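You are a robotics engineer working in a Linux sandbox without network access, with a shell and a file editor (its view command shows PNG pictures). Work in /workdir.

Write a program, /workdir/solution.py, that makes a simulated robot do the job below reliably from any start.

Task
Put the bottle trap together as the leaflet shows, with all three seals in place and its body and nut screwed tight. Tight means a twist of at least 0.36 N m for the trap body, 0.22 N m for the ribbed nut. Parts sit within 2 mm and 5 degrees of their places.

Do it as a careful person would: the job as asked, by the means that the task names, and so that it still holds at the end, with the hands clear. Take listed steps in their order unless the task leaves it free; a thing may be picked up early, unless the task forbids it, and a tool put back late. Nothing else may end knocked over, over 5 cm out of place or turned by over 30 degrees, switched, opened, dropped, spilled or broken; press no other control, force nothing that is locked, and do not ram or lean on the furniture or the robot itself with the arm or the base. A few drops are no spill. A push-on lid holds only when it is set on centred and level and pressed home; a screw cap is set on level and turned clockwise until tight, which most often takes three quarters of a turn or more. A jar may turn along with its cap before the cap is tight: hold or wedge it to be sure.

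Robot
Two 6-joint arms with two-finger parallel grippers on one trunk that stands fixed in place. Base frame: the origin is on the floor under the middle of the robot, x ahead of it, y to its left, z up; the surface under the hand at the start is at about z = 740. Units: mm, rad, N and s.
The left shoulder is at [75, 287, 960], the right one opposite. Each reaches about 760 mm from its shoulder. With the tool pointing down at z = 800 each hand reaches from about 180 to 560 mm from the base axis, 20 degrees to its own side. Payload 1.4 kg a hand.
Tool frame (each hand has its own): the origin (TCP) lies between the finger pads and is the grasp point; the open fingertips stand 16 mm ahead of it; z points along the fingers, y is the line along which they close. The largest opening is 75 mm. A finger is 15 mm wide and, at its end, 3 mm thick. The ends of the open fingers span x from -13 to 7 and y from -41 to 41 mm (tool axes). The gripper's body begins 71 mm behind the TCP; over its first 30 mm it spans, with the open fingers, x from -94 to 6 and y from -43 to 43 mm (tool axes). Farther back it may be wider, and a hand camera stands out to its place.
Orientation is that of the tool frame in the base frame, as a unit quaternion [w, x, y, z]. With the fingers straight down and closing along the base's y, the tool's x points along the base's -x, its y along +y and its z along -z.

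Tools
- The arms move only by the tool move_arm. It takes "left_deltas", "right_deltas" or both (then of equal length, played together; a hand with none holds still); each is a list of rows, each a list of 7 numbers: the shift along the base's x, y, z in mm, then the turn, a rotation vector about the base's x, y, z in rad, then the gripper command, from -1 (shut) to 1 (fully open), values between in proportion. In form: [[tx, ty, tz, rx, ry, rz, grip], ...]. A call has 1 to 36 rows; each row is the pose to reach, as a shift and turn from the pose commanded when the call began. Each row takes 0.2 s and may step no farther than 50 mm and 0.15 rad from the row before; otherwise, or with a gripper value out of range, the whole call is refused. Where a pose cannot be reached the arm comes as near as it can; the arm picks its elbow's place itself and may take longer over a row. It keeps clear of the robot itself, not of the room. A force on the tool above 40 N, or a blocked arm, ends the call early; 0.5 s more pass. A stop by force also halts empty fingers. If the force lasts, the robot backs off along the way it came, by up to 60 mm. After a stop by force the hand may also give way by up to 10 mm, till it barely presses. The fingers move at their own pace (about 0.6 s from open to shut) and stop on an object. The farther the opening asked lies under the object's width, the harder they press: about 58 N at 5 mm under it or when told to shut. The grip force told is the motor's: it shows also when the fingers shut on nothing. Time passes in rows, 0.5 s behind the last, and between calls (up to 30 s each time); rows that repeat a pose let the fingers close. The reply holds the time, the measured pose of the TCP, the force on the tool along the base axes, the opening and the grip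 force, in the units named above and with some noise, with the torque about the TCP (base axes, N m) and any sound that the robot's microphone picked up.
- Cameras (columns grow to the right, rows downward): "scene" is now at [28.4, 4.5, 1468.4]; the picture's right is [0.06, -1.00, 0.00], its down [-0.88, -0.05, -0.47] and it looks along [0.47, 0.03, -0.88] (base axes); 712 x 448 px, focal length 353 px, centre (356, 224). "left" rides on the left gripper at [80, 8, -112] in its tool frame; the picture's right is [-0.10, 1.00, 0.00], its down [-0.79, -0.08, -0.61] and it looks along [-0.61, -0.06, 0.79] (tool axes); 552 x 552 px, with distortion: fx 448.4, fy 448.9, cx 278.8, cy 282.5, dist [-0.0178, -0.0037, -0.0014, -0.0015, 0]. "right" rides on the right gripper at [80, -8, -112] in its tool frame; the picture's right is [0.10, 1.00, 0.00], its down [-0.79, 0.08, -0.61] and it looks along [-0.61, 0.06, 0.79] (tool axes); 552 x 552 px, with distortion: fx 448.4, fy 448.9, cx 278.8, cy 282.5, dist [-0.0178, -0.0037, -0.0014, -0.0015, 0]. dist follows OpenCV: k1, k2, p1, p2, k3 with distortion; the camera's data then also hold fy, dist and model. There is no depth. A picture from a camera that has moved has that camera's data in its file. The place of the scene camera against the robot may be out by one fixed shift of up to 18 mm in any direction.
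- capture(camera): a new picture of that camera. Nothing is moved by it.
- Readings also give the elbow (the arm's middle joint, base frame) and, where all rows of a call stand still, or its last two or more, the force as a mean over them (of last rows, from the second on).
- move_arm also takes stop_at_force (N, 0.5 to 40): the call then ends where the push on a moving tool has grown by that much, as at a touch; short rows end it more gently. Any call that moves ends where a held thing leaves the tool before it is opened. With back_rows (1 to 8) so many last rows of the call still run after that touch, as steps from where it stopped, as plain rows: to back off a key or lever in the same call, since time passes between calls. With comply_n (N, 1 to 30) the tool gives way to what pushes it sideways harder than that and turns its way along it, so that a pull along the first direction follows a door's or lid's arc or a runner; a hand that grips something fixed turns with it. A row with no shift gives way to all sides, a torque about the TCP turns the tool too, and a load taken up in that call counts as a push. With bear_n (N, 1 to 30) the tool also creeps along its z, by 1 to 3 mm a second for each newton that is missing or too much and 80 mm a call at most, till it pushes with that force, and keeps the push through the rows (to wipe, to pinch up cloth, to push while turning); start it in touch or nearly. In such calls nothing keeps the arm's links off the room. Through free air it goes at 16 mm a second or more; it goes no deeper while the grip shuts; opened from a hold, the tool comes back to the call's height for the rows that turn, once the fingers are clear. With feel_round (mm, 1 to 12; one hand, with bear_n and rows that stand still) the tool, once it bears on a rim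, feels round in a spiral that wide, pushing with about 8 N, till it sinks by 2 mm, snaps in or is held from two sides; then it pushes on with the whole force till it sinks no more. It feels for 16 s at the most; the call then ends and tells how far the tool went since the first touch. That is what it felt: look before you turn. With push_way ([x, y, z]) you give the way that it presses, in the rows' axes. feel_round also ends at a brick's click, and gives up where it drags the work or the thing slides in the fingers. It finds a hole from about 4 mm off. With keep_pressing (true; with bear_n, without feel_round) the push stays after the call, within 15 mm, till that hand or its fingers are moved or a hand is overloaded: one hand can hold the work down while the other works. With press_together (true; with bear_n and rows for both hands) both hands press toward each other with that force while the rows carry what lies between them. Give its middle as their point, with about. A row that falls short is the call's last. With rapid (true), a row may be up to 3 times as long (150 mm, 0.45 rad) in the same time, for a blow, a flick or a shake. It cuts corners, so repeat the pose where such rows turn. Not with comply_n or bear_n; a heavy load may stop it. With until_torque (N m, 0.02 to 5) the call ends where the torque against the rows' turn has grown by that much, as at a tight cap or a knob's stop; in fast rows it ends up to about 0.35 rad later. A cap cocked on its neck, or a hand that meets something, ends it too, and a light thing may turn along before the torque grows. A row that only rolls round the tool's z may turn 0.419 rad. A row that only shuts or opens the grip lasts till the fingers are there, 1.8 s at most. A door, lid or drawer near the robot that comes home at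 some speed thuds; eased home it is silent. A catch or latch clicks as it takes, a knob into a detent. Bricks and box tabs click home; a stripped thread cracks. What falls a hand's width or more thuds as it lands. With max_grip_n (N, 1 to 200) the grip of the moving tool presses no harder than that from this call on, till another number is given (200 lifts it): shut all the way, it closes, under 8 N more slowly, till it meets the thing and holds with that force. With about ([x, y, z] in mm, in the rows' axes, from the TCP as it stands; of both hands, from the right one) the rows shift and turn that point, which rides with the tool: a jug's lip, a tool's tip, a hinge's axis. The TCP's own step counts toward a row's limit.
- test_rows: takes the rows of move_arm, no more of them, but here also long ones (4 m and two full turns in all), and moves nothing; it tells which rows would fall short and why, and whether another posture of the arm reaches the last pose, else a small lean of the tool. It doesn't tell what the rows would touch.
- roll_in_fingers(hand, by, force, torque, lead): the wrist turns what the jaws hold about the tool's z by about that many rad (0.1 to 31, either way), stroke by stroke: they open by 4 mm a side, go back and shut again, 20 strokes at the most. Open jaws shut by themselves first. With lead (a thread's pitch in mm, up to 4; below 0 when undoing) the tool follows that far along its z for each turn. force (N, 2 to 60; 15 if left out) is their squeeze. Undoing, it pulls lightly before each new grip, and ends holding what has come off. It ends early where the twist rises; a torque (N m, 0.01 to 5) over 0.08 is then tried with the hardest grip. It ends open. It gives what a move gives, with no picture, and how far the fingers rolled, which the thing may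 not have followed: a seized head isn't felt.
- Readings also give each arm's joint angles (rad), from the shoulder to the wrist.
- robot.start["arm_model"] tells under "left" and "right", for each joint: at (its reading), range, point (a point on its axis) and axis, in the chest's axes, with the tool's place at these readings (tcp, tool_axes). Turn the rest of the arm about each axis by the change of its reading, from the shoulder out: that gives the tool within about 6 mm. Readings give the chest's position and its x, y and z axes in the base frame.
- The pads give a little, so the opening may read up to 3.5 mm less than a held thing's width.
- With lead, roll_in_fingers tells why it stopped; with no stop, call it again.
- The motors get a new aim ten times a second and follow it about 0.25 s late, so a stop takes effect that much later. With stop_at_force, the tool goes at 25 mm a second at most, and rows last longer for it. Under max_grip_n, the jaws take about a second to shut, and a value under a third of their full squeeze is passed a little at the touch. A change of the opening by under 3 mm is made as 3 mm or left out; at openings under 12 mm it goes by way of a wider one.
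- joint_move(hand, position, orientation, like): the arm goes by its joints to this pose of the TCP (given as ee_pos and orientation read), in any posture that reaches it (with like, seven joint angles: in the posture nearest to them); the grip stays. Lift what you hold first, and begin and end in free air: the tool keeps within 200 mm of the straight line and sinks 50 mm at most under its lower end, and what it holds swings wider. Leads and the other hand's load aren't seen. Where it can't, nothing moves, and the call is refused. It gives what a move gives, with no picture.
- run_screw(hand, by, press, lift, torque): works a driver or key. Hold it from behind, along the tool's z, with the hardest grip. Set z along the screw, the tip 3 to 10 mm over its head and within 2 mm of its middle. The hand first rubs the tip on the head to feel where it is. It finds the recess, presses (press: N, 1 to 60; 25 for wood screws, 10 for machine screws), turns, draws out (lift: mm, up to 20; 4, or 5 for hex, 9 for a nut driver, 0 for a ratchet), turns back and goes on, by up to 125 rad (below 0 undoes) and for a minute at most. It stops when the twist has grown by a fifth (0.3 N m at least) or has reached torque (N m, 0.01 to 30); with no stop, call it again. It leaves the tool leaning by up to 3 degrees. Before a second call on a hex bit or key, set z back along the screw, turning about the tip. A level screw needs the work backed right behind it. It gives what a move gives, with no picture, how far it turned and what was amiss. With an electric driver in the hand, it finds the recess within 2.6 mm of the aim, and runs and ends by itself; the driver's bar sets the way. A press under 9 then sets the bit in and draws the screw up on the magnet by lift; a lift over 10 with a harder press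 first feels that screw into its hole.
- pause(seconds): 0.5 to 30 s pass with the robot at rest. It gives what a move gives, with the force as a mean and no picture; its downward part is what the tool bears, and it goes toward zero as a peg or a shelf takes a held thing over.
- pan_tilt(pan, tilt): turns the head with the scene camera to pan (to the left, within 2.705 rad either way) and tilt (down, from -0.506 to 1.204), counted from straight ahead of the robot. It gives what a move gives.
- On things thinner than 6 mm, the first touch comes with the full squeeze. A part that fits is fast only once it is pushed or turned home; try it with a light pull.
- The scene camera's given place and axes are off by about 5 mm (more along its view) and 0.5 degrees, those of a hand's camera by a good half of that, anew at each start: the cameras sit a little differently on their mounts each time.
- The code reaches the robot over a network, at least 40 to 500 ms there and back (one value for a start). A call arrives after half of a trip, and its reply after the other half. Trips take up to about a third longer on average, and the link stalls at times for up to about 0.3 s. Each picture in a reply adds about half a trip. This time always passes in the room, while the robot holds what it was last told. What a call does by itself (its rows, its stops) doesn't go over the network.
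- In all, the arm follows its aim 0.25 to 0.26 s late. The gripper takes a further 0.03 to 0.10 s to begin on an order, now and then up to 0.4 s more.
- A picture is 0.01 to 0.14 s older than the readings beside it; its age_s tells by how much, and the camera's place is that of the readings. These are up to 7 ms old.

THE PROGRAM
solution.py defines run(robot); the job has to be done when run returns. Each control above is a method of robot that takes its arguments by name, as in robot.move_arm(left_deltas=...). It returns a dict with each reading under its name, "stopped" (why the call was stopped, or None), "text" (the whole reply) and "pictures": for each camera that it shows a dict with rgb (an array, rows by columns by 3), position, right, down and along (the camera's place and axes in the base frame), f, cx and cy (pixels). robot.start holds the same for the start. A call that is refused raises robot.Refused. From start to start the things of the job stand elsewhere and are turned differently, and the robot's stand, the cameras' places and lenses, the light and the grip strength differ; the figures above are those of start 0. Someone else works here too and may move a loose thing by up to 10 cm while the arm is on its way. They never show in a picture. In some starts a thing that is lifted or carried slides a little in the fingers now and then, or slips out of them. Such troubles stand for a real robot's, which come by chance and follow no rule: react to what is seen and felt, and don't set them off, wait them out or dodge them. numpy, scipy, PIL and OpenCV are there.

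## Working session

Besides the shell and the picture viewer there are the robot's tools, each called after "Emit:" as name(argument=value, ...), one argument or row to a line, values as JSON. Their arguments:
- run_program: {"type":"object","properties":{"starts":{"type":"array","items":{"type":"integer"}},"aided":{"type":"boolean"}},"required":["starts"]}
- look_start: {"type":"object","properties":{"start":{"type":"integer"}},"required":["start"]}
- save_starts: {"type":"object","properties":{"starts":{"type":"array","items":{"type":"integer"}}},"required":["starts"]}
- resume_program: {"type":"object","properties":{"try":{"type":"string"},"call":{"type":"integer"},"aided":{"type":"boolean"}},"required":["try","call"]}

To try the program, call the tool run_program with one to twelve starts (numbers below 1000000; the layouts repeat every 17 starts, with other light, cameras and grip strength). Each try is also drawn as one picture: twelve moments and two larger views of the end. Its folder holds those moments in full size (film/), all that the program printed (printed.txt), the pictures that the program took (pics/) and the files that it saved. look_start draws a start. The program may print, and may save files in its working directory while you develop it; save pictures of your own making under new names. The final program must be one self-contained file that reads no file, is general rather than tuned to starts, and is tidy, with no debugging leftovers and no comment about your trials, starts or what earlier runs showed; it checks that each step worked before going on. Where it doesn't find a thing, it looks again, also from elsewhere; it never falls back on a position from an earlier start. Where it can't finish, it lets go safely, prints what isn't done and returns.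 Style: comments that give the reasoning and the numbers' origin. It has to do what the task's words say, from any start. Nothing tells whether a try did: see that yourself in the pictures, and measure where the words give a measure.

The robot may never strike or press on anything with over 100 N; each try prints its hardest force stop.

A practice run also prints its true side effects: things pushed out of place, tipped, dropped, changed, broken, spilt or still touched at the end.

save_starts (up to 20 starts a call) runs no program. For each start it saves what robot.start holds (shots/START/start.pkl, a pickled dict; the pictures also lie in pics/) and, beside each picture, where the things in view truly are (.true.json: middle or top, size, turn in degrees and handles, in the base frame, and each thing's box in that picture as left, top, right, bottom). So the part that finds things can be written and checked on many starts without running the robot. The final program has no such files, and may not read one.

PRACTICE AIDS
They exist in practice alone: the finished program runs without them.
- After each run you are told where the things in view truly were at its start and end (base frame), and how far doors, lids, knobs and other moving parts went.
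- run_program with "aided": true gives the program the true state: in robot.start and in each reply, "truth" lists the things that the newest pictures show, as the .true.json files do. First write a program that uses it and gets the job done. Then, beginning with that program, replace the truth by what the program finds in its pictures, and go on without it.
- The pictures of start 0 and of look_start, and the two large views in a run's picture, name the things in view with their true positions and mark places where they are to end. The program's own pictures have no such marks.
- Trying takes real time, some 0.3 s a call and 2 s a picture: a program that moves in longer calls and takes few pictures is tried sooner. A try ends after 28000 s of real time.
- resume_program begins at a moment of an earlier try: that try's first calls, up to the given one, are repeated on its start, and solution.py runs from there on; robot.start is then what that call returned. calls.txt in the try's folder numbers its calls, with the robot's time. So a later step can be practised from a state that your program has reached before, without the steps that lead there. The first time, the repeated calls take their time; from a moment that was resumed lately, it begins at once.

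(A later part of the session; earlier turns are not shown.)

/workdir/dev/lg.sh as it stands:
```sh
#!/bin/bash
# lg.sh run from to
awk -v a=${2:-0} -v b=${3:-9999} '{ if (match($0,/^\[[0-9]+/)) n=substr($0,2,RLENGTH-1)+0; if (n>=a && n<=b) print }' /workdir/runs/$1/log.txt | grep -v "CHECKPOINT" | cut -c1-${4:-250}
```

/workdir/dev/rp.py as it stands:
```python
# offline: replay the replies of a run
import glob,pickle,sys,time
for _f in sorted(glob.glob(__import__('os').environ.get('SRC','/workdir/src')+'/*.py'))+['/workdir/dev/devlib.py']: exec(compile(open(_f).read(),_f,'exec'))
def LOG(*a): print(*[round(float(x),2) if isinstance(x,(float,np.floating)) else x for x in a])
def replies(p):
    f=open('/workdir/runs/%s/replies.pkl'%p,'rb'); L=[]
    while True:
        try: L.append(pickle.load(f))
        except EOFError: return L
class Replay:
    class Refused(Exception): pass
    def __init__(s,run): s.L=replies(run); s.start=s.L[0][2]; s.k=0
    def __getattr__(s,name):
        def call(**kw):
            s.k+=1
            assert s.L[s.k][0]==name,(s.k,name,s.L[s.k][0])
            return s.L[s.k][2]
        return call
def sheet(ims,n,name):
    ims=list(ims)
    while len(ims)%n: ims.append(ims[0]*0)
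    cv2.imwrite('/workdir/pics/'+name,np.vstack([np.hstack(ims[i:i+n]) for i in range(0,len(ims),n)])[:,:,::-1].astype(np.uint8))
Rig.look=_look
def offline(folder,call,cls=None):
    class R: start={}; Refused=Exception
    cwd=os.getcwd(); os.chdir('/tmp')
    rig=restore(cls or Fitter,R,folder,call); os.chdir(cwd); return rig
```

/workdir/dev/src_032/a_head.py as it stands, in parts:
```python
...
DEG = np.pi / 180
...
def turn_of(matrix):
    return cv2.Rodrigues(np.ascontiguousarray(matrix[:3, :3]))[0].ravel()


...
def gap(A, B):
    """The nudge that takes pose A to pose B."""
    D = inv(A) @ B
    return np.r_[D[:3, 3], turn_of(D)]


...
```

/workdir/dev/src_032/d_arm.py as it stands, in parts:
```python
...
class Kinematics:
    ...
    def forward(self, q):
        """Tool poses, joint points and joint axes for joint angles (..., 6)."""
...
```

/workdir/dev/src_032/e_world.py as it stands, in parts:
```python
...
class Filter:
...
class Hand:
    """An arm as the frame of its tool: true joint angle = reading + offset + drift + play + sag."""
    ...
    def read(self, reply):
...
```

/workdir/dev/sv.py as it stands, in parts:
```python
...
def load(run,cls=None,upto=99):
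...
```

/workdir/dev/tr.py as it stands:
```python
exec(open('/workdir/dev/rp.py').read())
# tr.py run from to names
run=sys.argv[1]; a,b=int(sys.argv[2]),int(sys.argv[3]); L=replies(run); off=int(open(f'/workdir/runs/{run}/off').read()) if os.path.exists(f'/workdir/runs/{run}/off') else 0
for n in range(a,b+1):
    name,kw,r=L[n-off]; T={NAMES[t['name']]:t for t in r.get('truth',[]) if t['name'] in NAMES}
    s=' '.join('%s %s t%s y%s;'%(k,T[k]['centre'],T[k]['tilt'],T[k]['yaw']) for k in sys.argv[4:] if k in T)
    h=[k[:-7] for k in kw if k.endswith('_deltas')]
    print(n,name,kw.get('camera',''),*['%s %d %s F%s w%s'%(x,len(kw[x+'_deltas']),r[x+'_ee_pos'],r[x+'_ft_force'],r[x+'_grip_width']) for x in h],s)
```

```bash
cd /workdir && dev/lg.sh 032_start37 60 200 250; python dev/tr.py 032_start37 85 150 cup body seal | cut -c1-200
```

```text
[66 156/255] looks [('cup', [0.52, 0.59]), ('seal', [0.81, 0.89])]
[66 156/255] align seal [ 1.   0.2 31.6] [1.  0.2] [-0.2  0.1]
[69 159/260] looks [('cup', [0.51, 0.56]), ('seal', [0.8, 0.89])]
[69 159/260] align seal [ 0.8  0.1 31.5] [0.8 0. ] [-0.1  0.1]
[74 164/268] looks [('cup', [0.53, 0.56]), ('seal', [0.83, 0.9])]
[74 164/268] align seal [ 0.  -0.1 32.7] [ 0.  -0.1] [ 0.1 -0.2]
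[79 171/274] looks [('cup', [0.63, 0.74]), ('seal', [0.71, 0.91])]
[79 171/274] seat seal 0.91 [-0.2 -0.  -1. ] [1.8 0.9]
[79 171/274] TRUTH cup [404, 61, 777] t0 @79; seal [404, 61, 794] t0 @79; tube [580, 266, 757] t88 @79; cone [346, -45, 763] t0 @79; pipe [204, -35, 755] t90 @79; washer [346, -135, 761] t0 @79; body [544, 108, 773] t90 @79; nut [529, 15, 759] t0 @79
[79 171/274] plan body 1.0 right tilt 45.0
[82 178/279] close in body 0.52
[84 181/282] close in body 0.52
[88 188/287] clasp body 43.5 50.1
[90 190/291] held body 0.53 [ 0.3 -0.6  0.4 -0.3 -0.1 -0.5]
[90 190/291] carry body 1.0
[94 201/311] looks [('cup', [0.68, 0.83]), ('body', [0.6, 0.58])]
[94 201/311] align body [ 2.4 -0.  87.9] [2.5 0.9] [-0.1 -1.3]
[101 211/326] looks [('cup', [0.0, 0.97]), ('body', [0.57, 0.6])]
[101 211/326] align body [ 0.5  0.7 68.7] [0.4 1.1] [ 0.1 -0.4]
[107 220/337] wide cup 0.42 0.65 [ 1.7  1.1  2.1  1.2 -0.9  0.6]
[108 220/339] looks [('cup', [0.65, 0.0]), ('body', [0.58, 0.6])]
[108 220/339] align body [-6.1 -5.8 71.3] [-5.7 -5.4] [-0.5 -0.5]
[114 229/351] wide cup 0.37 0.56 [ 2.7  3.3 -0.2  0.9 -1.  -8.4]
[115 229/353] looks [('cup', [0.56, 0.0]), ('body', [0.62, 0.6])]
[115 229/353] align body [-4.1 -6.1 71.3] [-4.3 -6.1] [0.3 0. ]
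[121 239/364] wide cup 0.4 0.52 [ 2.3  4.6 -0.6  2.9 -1.3  9.2]
[122 239/366] looks [('cup', [0.52, 0.0]), ('body', [0.61, 0.58])]
[122 239/366] align body [-4.5 -4.9 70.4] [-4.3 -4.8] [-0.3 -0.1]
[129 248/379] looks [('cup', [0.0, 0.97]), ('body', [0.64, 0.59])]
[129 248/379] align body [ 0.5  1.6 72. ] [0.3 1.9] [ 0.3 -0.4]
[135 256/388] wide cup 0.44 0.64 [  2.2   0.4   2.3  -0.3   0.8 -38.7]
[136 256/390] looks [('cup', [0.64, 0.0]), ('body', [0.65, 0.59])]
[136 256/390] align body [-3.7 -3.  68.7] [-3.4 -2.8] [-0.4 -0.4]
[142 267/402] TROUBLE Stuck('the body could not be centred') False
[142 267/402] TRUTH cup [388, 33, 794] t0 @142; seal [388, 32, 811] t0 @142; tube [580, 266, 757] t88 @142; cone [346, -45, 763] t0 @142; pipe [204, -35, 755] t90 @142; washer [346, -135, 761] t0 @142; body [376, 35, 859] t0 @142; nut [529, 15, 759] 
[143 268/404] carry body 1.0
[147 272/412] looks [('cup', [0.0, 0.0]), ('body', [0.64, 0.57])]
[147 272/412] align body [ 1.   4.  86.6] [1.  3.9] [0. 0.]
[152 280/421] wide cup 0.43 0.68 [  0.6  -0.    2.6   1.5   0.8 -11.8]
[153 280/424] looks [('cup', [0.68, 0.0]), ('body', [0.6, 0.59])]
[153 280/424] align body [-5.5 -5.2 70.9] [-5.5 -5. ] [ 0.1 -0.2]
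[159 289/435] wide cup 0.42 0.67 [ 2.1  2.4  1.6  1.3 -1.1 16.5]
[160 289/437] looks [('cup', [0.67, 0.0]), ('body', [0.6, 0.59])]
[160 289/437] align body [-6.3 -6.2 71.4] [-6.2 -5.9] [-0.2 -0.4]
[167 299/450] looks [('cup', [0.0, 0.97]), ('body', [0.64, 0.6])]
[167 299/450] align body [ 0.2  1.6 70.4] [0.1 1.7] [ 0.1 -0.2]
[173 307/461] wide cup 0.41 0.67 [ 2.5  1.7  1.7  0.2  0.1 12.2]
[174 307/463] looks [('cup', [0.67, 0.0]), ('body', [0.62, 0.59])]
[174 307/463] align body [-6.4 -3.9 70.5] [-6.2 -3.8] [-0.2 -0.2]
[178 313/470] wide cup 0.42 0.74 [ 1.1  0.6  2.4  1.  -1.  -7.7]
[179 313/473] looks [('cup', [0.74, 0.0]), ('body', [0.6, 0.59])]
[179 313/473] align body [-6.2 -6.4 71. ] [-6.2 -6.3] [-0.  -0.2]
[185 322/484] wide cup 0.4 0.73 [ 1.3  1.3  2.9  0.7 -0.1 30.1]
[186 322/487] looks [('cup', [0.73, 0.0]), ('body', [0.64, 0.58])]
[186 322/487] align body [-7.8 -4.  70.8] [-7.8 -3.7] [-0.  -0.4]
[192 334/499] TROUBLE Stuck('the body could not be centred') False
[192 334/499] TRUTH cup [368, -3, 797] t1 @192; seal [368, -3, 814] t1 @192; tube [580, 266, 757] t88 @192; cone [344, -48, 763] t0 @192; pipe [204, -35, 755] t90 @192; washer [346, -135, 761] t0 @192; body [355, -2, 863] t1 @192; nut [529, 15, 759] 
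[193 335/501] carry body 1.0
[199 348/520] TROUBLE Refused('row 1 steps farther than a row can; nothing moved') False
[199 348/520] TRUTH cup [416, 136, 777] t1 @198; seal [416, 135, 794] t1 @198; tube [580, 266, 757] t88 @198; cone [344, -48, 763] t0 @198; pipe [204, -35, 755] t90 @198; washer [346, -135, 761] t0 @198; body [402, 136, 842] t1 @198; nut [529, 15, 75
[200 350/522] TRUTH cup [416, 136, 777] t1 @200; seal [416, 136, 794] t1 @200; tube [580, 266, 757] t88 @200; cone [344, -48, 763] t0 @200; pipe [204, -35, 755] t90 @200; washer [346, -135, 761] t0 @200; body [402, 136, 842] t1 @200; nut [529, 15, 75
[200 350/522] carry body 1.0
85 move_arm  right 4 [511.4, 83.5, 801.1] F[-2.9, -1.9, 2.3] w64.2 cup [404.0, 61.0, 777.0] t0 y-68.0; body [544.0, 108.0, 773.0] t90 y-18.0; seal [404.0, 61.0, 794.0] t0 y-27.0;
86 move_arm  right 4 [508.8, 84.7, 799.5] F[-1.1, -2.2, 1.2] w64.2 cup [404.0, 61.0, 777.0] t0 y-68.0; body [544.0, 108.0, 773.0] t90 y-18.0; seal [404.0, 61.0, 794.0] t0 y-27.0;
87 move_arm  right 4 [511.0, 86.0, 800.1] F[-5.8, -4.2, 0.4] w64.2 cup [404.0, 61.0, 777.0] t0 y-68.0; body [544.0, 108.0, 773.0] t90 y-18.0; seal [404.0, 61.0, 794.0] t0 y-27.0;
88 move_arm  right 1 [511.6, 86.4, 800.7] F[0.2, -0.1, 0.9] w43.5 cup [404.0, 61.0, 777.0] t0 y-68.0; body [545.0, 108.0, 773.0] t90 y-18.0; seal [404.0, 61.0, 794.0] t0 y-27.0;
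89 move_arm  right 5 [508.3, 83.6, 816.8] F[0.6, 0.7, -2.1] w43.5 cup [404.0, 61.0, 777.0] t0 y-68.0; body [541.0, 105.0, 787.0] t89 y-18.0; seal [404.0, 61.0, 794.0] t0 y-27.0;
90 capture right cup [404.0, 61.0, 777.0] t0 y-68.0; body [541.0, 105.0, 787.0] t89 y-18.0; seal [404.0, 61.0, 794.0] t0 y-27.0;
91 move_arm  right 25 [394.2, 64.2, 916.8] F[-0.2, 0.7, -0.2] w43.5 cup [404.0, 61.0, 777.0] t0 y-68.0; body [389.0, 62.0, 865.0] t1 y170.0; seal [404.0, 61.0, 794.0] t0 y-27.0;
92 move_arm  left 18 [449.0, 135.7, 888.3] F[-3.0, -0.5, -1.0] w19.0 cup [404.0, 61.0, 777.0] t0 y-68.0; body [389.0, 62.0, 865.0] t1 y170.0; seal [404.0, 61.0, 794.0] t0 y-27.0;
93 capture left cup [404.0, 61.0, 777.0] t0 y-68.0; body [389.0, 62.0, 865.0] t1 y170.0; seal [404.0, 61.0, 794.0] t0 y-27.0;
94 capture right cup [404.0, 61.0, 777.0] t0 y-68.0; body [389.0, 62.0, 865.0] t1 y170.0; seal [404.0, 61.0, 794.0] t0 y-27.0;
95 move_arm  right 4 [396.4, 64.3, 898.2] F[-0.8, 0.4, 0.3] w43.5 cup [404.0, 61.0, 777.0] t0 y-68.0; body [391.0, 63.0, 846.0] t1 y170.0; seal [404.0, 61.0, 794.0] t0 y-27.0;
96 move_arm  right 4 [396.5, 62.7, 897.0] F[-4.5, -2.0, 0.5] w43.5 cup [404.0, 61.0, 777.0] t0 y-68.0; body [391.0, 61.0, 846.0] t0 y170.0; seal [404.0, 61.0, 794.0] t0 y-27.0;
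97 move_arm  right 4 [396.2, 63.1, 896.3] F[1.5, -0.1, 0.0] w43.5 cup [404.0, 59.0, 779.0] t0 y-68.0; body [391.0, 61.0, 844.0] t0 y170.0; seal [404.0, 58.0, 796.0] t0 y-27.0;
98 move_arm  right 5 [396.1, 62.1, 896.8] F[-1.0, -0.6, -1.6] w43.5 cup [403.0, 58.0, 780.0] t0 y-68.0; body [390.0, 61.0, 845.0] t0 y170.0; seal [403.0, 58.0, 797.0] t0 y-27.0;
99 move_arm  right 5 [396.0, 62.8, 897.5] F[-0.8, -0.9, -0.7] w43.5 cup [404.0, 59.0, 780.0] t0 y-68.0; body [391.0, 61.0, 846.0] t0 y170.0; seal [404.0, 58.0, 797.0] t0 y-27.0;
100 capture left cup [404.0, 59.0, 780.0] t0 y-68.0; body [391.0, 61.0, 846.0] t0 y170.0; seal [404.0, 58.0, 797.0] t0 y-27.0;
101 capture right cup [404.0, 59.0, 780.0] t0 y-68.0; body [391.0, 61.0, 846.0] t0 y170.0; seal [404.0, 58.0, 797.0] t0 y-27.0;
102 move_arm  right 2 [395.8, 62.4, 898.1] F[-2.3, -0.3, -1.8] w43.5 cup [403.0, 58.0, 781.0] t0 y-68.0; body [390.0, 61.0, 846.0] t0 y170.0; seal [403.0, 58.0, 798.0] t0 y-27.0;
103 move_arm  right 4 [395.7, 62.3, 898.6] F[-0.9, 0.3, -0.3] w43.5 cup [403.0, 58.0, 782.0] t0 y-68.0; body [390.0, 61.0, 847.0] t0 y170.0; seal [403.0, 58.0, 798.0] t0 y-27.0;
104 move_arm  right 4 [395.3, 63.0, 899.2] F[-0.7, 0.1, -1.4] w43.5 cup [403.0, 59.0, 782.0] t0 y-68.0; body [390.0, 61.0, 847.0] t0 y170.0; seal [402.0, 58.0, 799.0] t0 y-27.0;
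105 move_arm  right 4 [396.4, 62.6, 900.0] F[-1.4, -0.3, -0.9] w43.5 cup [403.0, 59.0, 783.0] t0 y-68.0; body [390.0, 62.0, 848.0] t0 y170.0; seal [403.0, 59.0, 800.0] t0 y-27.0;
106 move_arm  right 4 [396.3, 62.4, 899.9] F[-0.8, 0.9, -0.6] w43.5 cup [403.0, 59.0, 783.0] t0 y-68.0; body [390.0, 61.0, 848.0] t0 y170.0; seal [403.0, 58.0, 800.0] t0 y-27.0;
107 capture left cup [403.0, 59.0, 783.0] t0 y-68.0; body [390.0, 61.0, 848.0] t0 y170.0; seal [403.0, 58.0, 800.0] t0 y-27.0;
108 capture right cup [403.0, 59.0, 783.0] t0 y-68.0; body [390.0, 61.0, 848.0] t0 y170.0; seal [403.0, 58.0, 799.0] t0 y-27.0;
109 move_arm  right 3 [391.2, 54.4, 896.3] F[4.9, 2.5, -2.1] w43.5 cup [397.0, 51.0, 779.0] t0 y-68.0; body [385.0, 53.0, 844.0] t0 y170.0; seal [397.0, 50.0, 795.0] t0 y-27.0;
110 move_arm  right 5 [391.3, 54.0, 899.8] F[-5.3, -0.4, -0.7] w43.5 cup [399.0, 52.0, 783.0] t0 y-68.0; body [385.0, 54.0, 848.0] t0 y170.0; seal [398.0, 51.0, 800.0] t0 y-27.0;
111 move_arm  right 4 [390.8, 53.3, 898.1] F[0.6, 1.3, -0.4] w43.5 cup [398.0, 51.0, 781.0] t0 y-68.0; body [385.0, 53.0, 847.0] t0 y170.0; seal [397.0, 50.0, 798.0] t0 y-27.0;
112 move_arm  right 4 [391.2, 53.8, 898.4] F[-2.4, -1.1, 0.1] w43.5 cup [398.0, 51.0, 782.0] t0 y-69.0; body [385.0, 53.0, 847.0] t0 y170.0; seal [398.0, 50.0, 798.0] t0 y-27.0;
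113 move_arm  right 4 [391.8, 54.4, 899.8] F[0.3, 1.1, -0.2] w43.5 cup [400.0, 52.0, 783.0] t1 y-68.0; body [387.0, 54.0, 848.0] t1 y170.0; seal [400.0, 51.0, 800.0] t1 y-27.0;
114 capture left cup [400.0, 52.0, 783.0] t1 y-68.0; body [386.0, 54.0, 848.0] t1 y170.0; seal [400.0, 51.0, 800.0] t1 y-27.0;
115 capture right cup [400.0, 52.0, 783.0] t1 y-68.0; body [386.0, 54.0, 848.0] t1 y170.0; seal [400.0, 51.0, 800.0] t1 y-27.0;
116 move_arm  right 3 [387.6, 47.2, 895.5] F[2.5, 1.8, -1.4] w43.5 cup [394.0, 44.0, 778.0] t1 y-68.0; body [381.0, 47.0, 844.0] t1 y170.0; seal [394.0, 44.0, 795.0] t1 y-27.0;
117 move_arm  right 5 [388.3, 47.6, 898.9] F[-2.5, -0.5, -0.3] w43.5 cup [395.0, 45.0, 783.0] t0 y-68.0; body [382.0, 47.0, 848.0] t0 y170.0; seal [395.0, 44.0, 799.0] t0 y-27.0;
118 move_arm  right 4 [386.8, 47.8, 897.4] F[-0.1, 0.1, -1.7] w43.5 cup [394.0, 44.0, 780.0] t0 y-68.0; body [381.0, 46.0, 846.0] t0 y170.0; seal [394.0, 43.0, 797.0] t0 y-27.0;
119 move_arm  right 4 [387.7, 47.0, 899.7] F[-1.7, -0.3, -0.6] w43.5 cup [395.0, 44.0, 783.0] t0 y-68.0; body [382.0, 46.0, 849.0] t0 y170.0; seal [395.0, 44.0, 800.0] t0 y-27.0;
120 move_arm  right 4 [388.4, 47.3, 898.6] F[1.0, 0.5, -0.5] w43.5 cup [396.0, 44.0, 782.0] t0 y-69.0; body [383.0, 46.0, 848.0] t0 y170.0; seal [396.0, 44.0, 799.0] t0 y-27.0;
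121 capture left cup [396.0, 44.0, 782.0] t0 y-69.0; body [383.0, 46.0, 848.0] t0 y170.0; seal [396.0, 44.0, 799.0] t0 y-27.0;
122 capture right cup [396.0, 44.0, 782.0] t0 y-69.0; body [383.0, 46.0, 847.0] t0 y170.0; seal [396.0, 44.0, 799.0] t0 y-27.0;
123 move_arm  right 2 [385.8, 41.3, 897.1] F[4.6, 1.8, -1.3] w43.5 cup [392.0, 39.0, 780.0] t0 y-69.0; body [379.0, 41.0, 845.0] t0 y170.0; seal [392.0, 38.0, 797.0] t0 y-27.0;
124 move_arm  right 4 [383.0, 40.1, 897.3] F[-1.2, 0.2, -0.7] w43.5 cup [390.0, 38.0, 781.0] t0 y-69.0; body [377.0, 40.0, 846.0] t0 y170.0; seal [390.0, 37.0, 798.0] t0 y-27.0;
125 move_arm  right 4 [385.3, 40.8, 900.7] F[1.1, 1.2, 0.9] w43.5 cup [393.0, 38.0, 784.0] t0 y-69.0; body [379.0, 40.0, 850.0] t0 y170.0; seal [393.0, 38.0, 801.0] t0 y-27.0;
126 move_arm  right 4 [385.8, 40.9, 900.6] F[-5.6, -2.1, -0.7] w43.5 cup [394.0, 38.0, 784.0] t0 y-69.0; body [380.0, 40.0, 850.0] t0 y170.0; seal [394.0, 38.0, 801.0] t0 y-27.0;
127 move_arm  right 4 [385.7, 41.4, 900.2] F[0.8, 0.8, 0.1] w43.5 cup [394.0, 38.0, 784.0] t0 y-69.0; body [381.0, 40.0, 849.0] t0 y170.0; seal [394.0, 38.0, 800.0] t0 y-27.0;
128 capture left cup [394.0, 38.0, 784.0] t0 y-69.0; body [381.0, 40.0, 849.0] t0 y170.0; seal [394.0, 38.0, 800.0] t0 y-27.0;
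129 capture right cup [394.0, 38.0, 784.0] t0 y-69.0; body [381.0, 40.0, 849.0] t0 y170.0; seal [394.0, 38.0, 800.0] t0 y-27.0;
130 move_arm  right 1 [385.7, 41.4, 897.1] F[-1.1, -0.6, -1.2] w43.5 cup [393.0, 38.0, 781.0] t0 y-69.0; body [380.0, 40.0, 846.0] t0 y170.0; seal [393.0, 37.0, 797.0] t0 y-27.0;
131 move_arm  right 4 [386.8, 42.3, 899.1] F[-0.2, 0.1, 1.3] w43.5 cup [395.0, 39.0, 783.0] t0 y-69.0; body [382.0, 41.0, 849.0] t0 y170.0; seal [395.0, 38.0, 800.0] t0 y-27.0;
132 move_arm  right 4 [385.6, 42.9, 898.5] F[4.1, 0.5, -1.4] w43.5 cup [394.0, 39.0, 782.0] t0 y-69.0; body [381.0, 41.0, 848.0] t0 y170.0; seal [394.0, 38.0, 799.0] t0 y-27.0;
133 move_arm  right 4 [385.5, 41.9, 897.9] F[0.1, -0.2, -0.5] w43.5 cup [393.0, 38.0, 781.0] t0 y-69.0; body [380.0, 41.0, 847.0] t0 y170.0; seal [393.0, 38.0, 798.0] t0 y-27.0;
134 move_arm  right 4 [385.2, 41.6, 896.9] F[1.2, 0.8, -0.2] w43.5 cup [392.0, 38.0, 780.0] t0 y-69.0; body [380.0, 40.0, 846.0] t0 y169.0; seal [392.0, 37.0, 797.0] t0 y-27.0;
135 capture left cup [392.0, 38.0, 780.0] t0 y-69.0; body [380.0, 40.0, 846.0] t0 y169.0; seal [392.0, 37.0, 797.0] t0 y-27.0;
136 capture right cup [392.0, 38.0, 780.0] t0 y-69.0; body [380.0, 40.0, 846.0] t0 y169.0; seal [392.0, 37.0, 797.0] t0 y-27.0;
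137 move_arm  right 2 [381.1, 37.5, 896.7] F[3.2, 1.9, -1.4] w43.5 cup [388.0, 35.0, 779.0] t0 y-69.0; body [375.0, 37.0, 845.0] t0 y170.0; seal [387.0, 34.0, 796.0] t0 y-27.0;
138 move_arm  right 4 [381.9, 36.9, 899.1] F[-2.1, -0.1, -1.3] w43.5 cup [389.0, 34.0, 783.0] t0 y-68.0; body [376.0, 37.0, 849.0] t0 y170.0; seal [388.0, 34.0, 800.0] t0 y-27.0;
139 move_arm  right 4 [382.1, 37.9, 899.9] F[3.0, 0.2, 0.1] w43.5 cup [391.0, 35.0, 784.0] t0 y-69.0; body [378.0, 37.0, 849.0] t0 y170.0; seal [390.0, 34.0, 800.0] t0 y-27.0;
140 move_arm  right 4 [383.3, 37.6, 898.7] F[5.5, 1.4, -2.2] w43.5 cup [391.0, 35.0, 782.0] t0 y-69.0; body [378.0, 37.0, 847.0] t0 y169.0; seal [391.0, 34.0, 799.0] t0 y-27.0;
141 move_arm  right 4 [382.1, 36.3, 897.5] F[1.2, 0.5, -0.2] w43.5 cup [389.0, 34.0, 781.0] t0 y-69.0; body [376.0, 36.0, 846.0] t0 y170.0; seal [389.0, 33.0, 798.0] t0 y-27.0;
142 move_arm  right 6 [382.3, 35.4, 910.9] F[-2.0, 0.4, -3.5] w43.5 cup [388.0, 33.0, 794.0] t0 y-69.0; body [376.0, 35.0, 859.0] t0 y169.0; seal [388.0, 32.0, 811.0] t0 y-27.0;
143 pause  cup [388.0, 33.0, 794.0] t0 y-69.0; body [376.0, 35.0, 860.0] t0 y169.0; seal [388.0, 32.0, 811.0] t0 y-27.0;
144 move_arm  right 2 [382.8, 35.7, 913.3] F[-2.3, 0.1, -1.3] w43.5 cup [389.0, 34.0, 798.0] t0 y-65.0; body [376.0, 35.0, 864.0] t0 y174.0; seal [389.0, 33.0, 815.0] t0 y-23.0;
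145 move_arm  left 3 [433.9, 110.7, 886.7] F[7.1, -1.0, 1.1] w19.0 cup [389.0, 34.0, 798.0] t0 y-65.0; body [376.0, 35.0, 864.0] t0 y174.0; seal [389.0, 33.0, 815.0] t0 y-23.0;
146 capture left cup [389.0, 34.0, 798.0] t0 y-65.0; body [376.0, 35.0, 864.0] t0 y174.0; seal [389.0, 33.0, 815.0] t0 y-23.0;
147 capture right cup [389.0, 34.0, 798.0] t0 y-65.0; body [376.0, 35.0, 864.0] t0 y174.0; seal [389.0, 33.0, 815.0] t0 y-23.0;
148 move_arm  right 4 [383.0, 38.9, 900.0] F[0.4, -0.9, -0.4] w43.5 cup [391.0, 35.0, 785.0] t0 y-65.0; body [378.0, 36.0, 850.0] t0 y173.0; seal [391.0, 34.0, 802.0] t0 y-23.0;
149 move_arm  right 4 [380.8, 39.2, 895.5] F[1.9, -0.5, -0.5] w43.5 cup [388.0, 35.0, 780.0] t0 y-65.0; body [376.0, 37.0, 846.0] t0 y173.0; seal [388.0, 35.0, 797.0] t0 y-24.0;
150 move_arm  right 4 [381.7, 39.3, 898.1] F[-5.0, -0.9, 0.1] w43.5 cup [390.0, 36.0, 783.0] t0 y-65.0; body [376.0, 37.0, 849.0] t0 y173.0; seal [389.0, 35.0, 800.0] t0 y-23.0;
```

```bash
cd /workdir && cat > dev/t66.py <<'E'
import os,sys
os.environ['SRC']='/workdir/dev/src_032'
exec(open('/workdir/dev/rp.py').read())
np.set_printoptions(precision=2)
D=pickle.load(open('/workdir/dev/track.pkl','rb'))
seqs=[]
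for run in D:
    if run in('032_start40','032_start34','032_start37'): continue
    st=pickle.load(open('/workdir/runs/%s/start.pkl'%run,'rb'))
    for n in('left','right'):
        kin=Hand(Filter(),n,st).kin; way=np.zeros(6); S=[]; held=False
        for r in D[run]:
            if r['hand']!=n: continue
            A=r['aims']; T=kin.forward(A)[0]
            if len(A)>3:
                for step in np.diff(np.vstack([r['q0'],A[1:]]),axis=0)[1:]: way=np.clip(way+step/(.15*DEG),-1,1)
            q=A[-1]-way*Hand.FRICTION; P,Q=kin.forward(q)[0],kin.forward(r['q'])[0]
            e=np.r_[(Q-P)[:3,3],turn_of(Q[:3,:3]@P[:3,:3].T)]
            steps=np.linalg.norm(np.diff(T[1:,:3,3],axis=0),axis=1) if len(A)>2 else np.zeros(1)
            ang=max(np.linalg.norm(gap(a,b)[3:]) for a,b in zip(T[:-1],T[1:]))
            free=len(A)>3 and not r['stopped'] and not r['kw'] and not(r['ff']>55 and ang>.08 and steps.max()<5)
            S.append(dict(e=e,free=free,fast=steps.max()>13 or ang>.125,held=r['grip']==-1,settle=len(A)<=6 and np.linalg.norm((T[-1]-T[0])[:3,3])<4))
        seqs.append(S)
def sim(g0,g1,knee,fast,ev):
    out=[];first=[]
    for S in seqs:
        d=np.zeros(6); held=False; g=0; prev=True
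        for s in S:
            if s['held']!=held: held=s['held']; g=ev
            if not s['free']: continue
            r=s['e']-d
            if not s['fast']: (out if s['settle'] else first).append(r)
            m=np.linalg.norm(r[:3])**2+(60*np.linalg.norm(r[3:]))**2
            G=max(g,g0+g1*m/(m+knee**2))*(fast if s['fast'] else 1); g=g/(1+g)
            d=d+G*r
    f=lambda o:np.percentile(np.linalg.norm(np.array(o)[:,:3]*[1,1,.5],axis=1),[50,90])
    return np.r_[f(out),f(first)],len(out),len(first)
for a in [(0,0,1,1,0),(.15,0,1,.6,0),(.3,0,1,.6,0),(.45,0,1,.6,0),(.2,0,1,.6,.7),(.3,0,1,.6,.7),(.2,.6,3,.5,0),(.2,.6,4,.5,0),(.1,.7,3,.5,0),(.15,.7,4,.3,0),(.15,.7,4,.7,0),(.15,.7,4,1,0),(.2,.4,4,.5,.6),(.1,.4,4,.5,.6)]: print(a,*sim(*a))
E
python dev/t66.py
```

```text
(0, 0, 1, 1, 0) [1.59 2.52 1.43 2.99] 684 744
(0.15, 0, 1, 0.6, 0) [1.   1.84 1.3  2.9 ] 684 744
(0.3, 0, 1, 0.6, 0) [0.94 1.74 1.3  3.06] 684 744
(0.45, 0, 1, 0.6, 0) [0.92 1.7  1.34 3.29] 684 744
(0.2, 0, 1, 0.6, 0.7) [0.98 1.8  1.31 2.99] 684 744
(0.3, 0, 1, 0.6, 0.7) [0.94 1.77 1.34 3.07] 684 744
(0.2, 0.6, 3, 0.5, 0) [0.93 1.75 1.33 3.28] 684 744
(0.2, 0.6, 4, 0.5, 0) [0.94 1.74 1.32 3.19] 684 744
(0.1, 0.7, 3, 0.5, 0) [0.95 1.75 1.32 3.24] 684 744
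(0.15, 0.7, 4, 0.3, 0) [0.96 1.75 1.36 3.28] 684 744
(0.15, 0.7, 4, 0.7, 0) [0.95 1.76 1.31 3.17] 684 744
(0.15, 0.7, 4, 1, 0) [0.95 1.76 1.3  3.24] 684 744
(0.2, 0.4, 4, 0.5, 0.6) [0.94 1.75 1.33 3.09] 684 744
(0.1, 0.4, 4, 0.5, 0.6) [1.   1.81 1.34 3.05] 684 744
```

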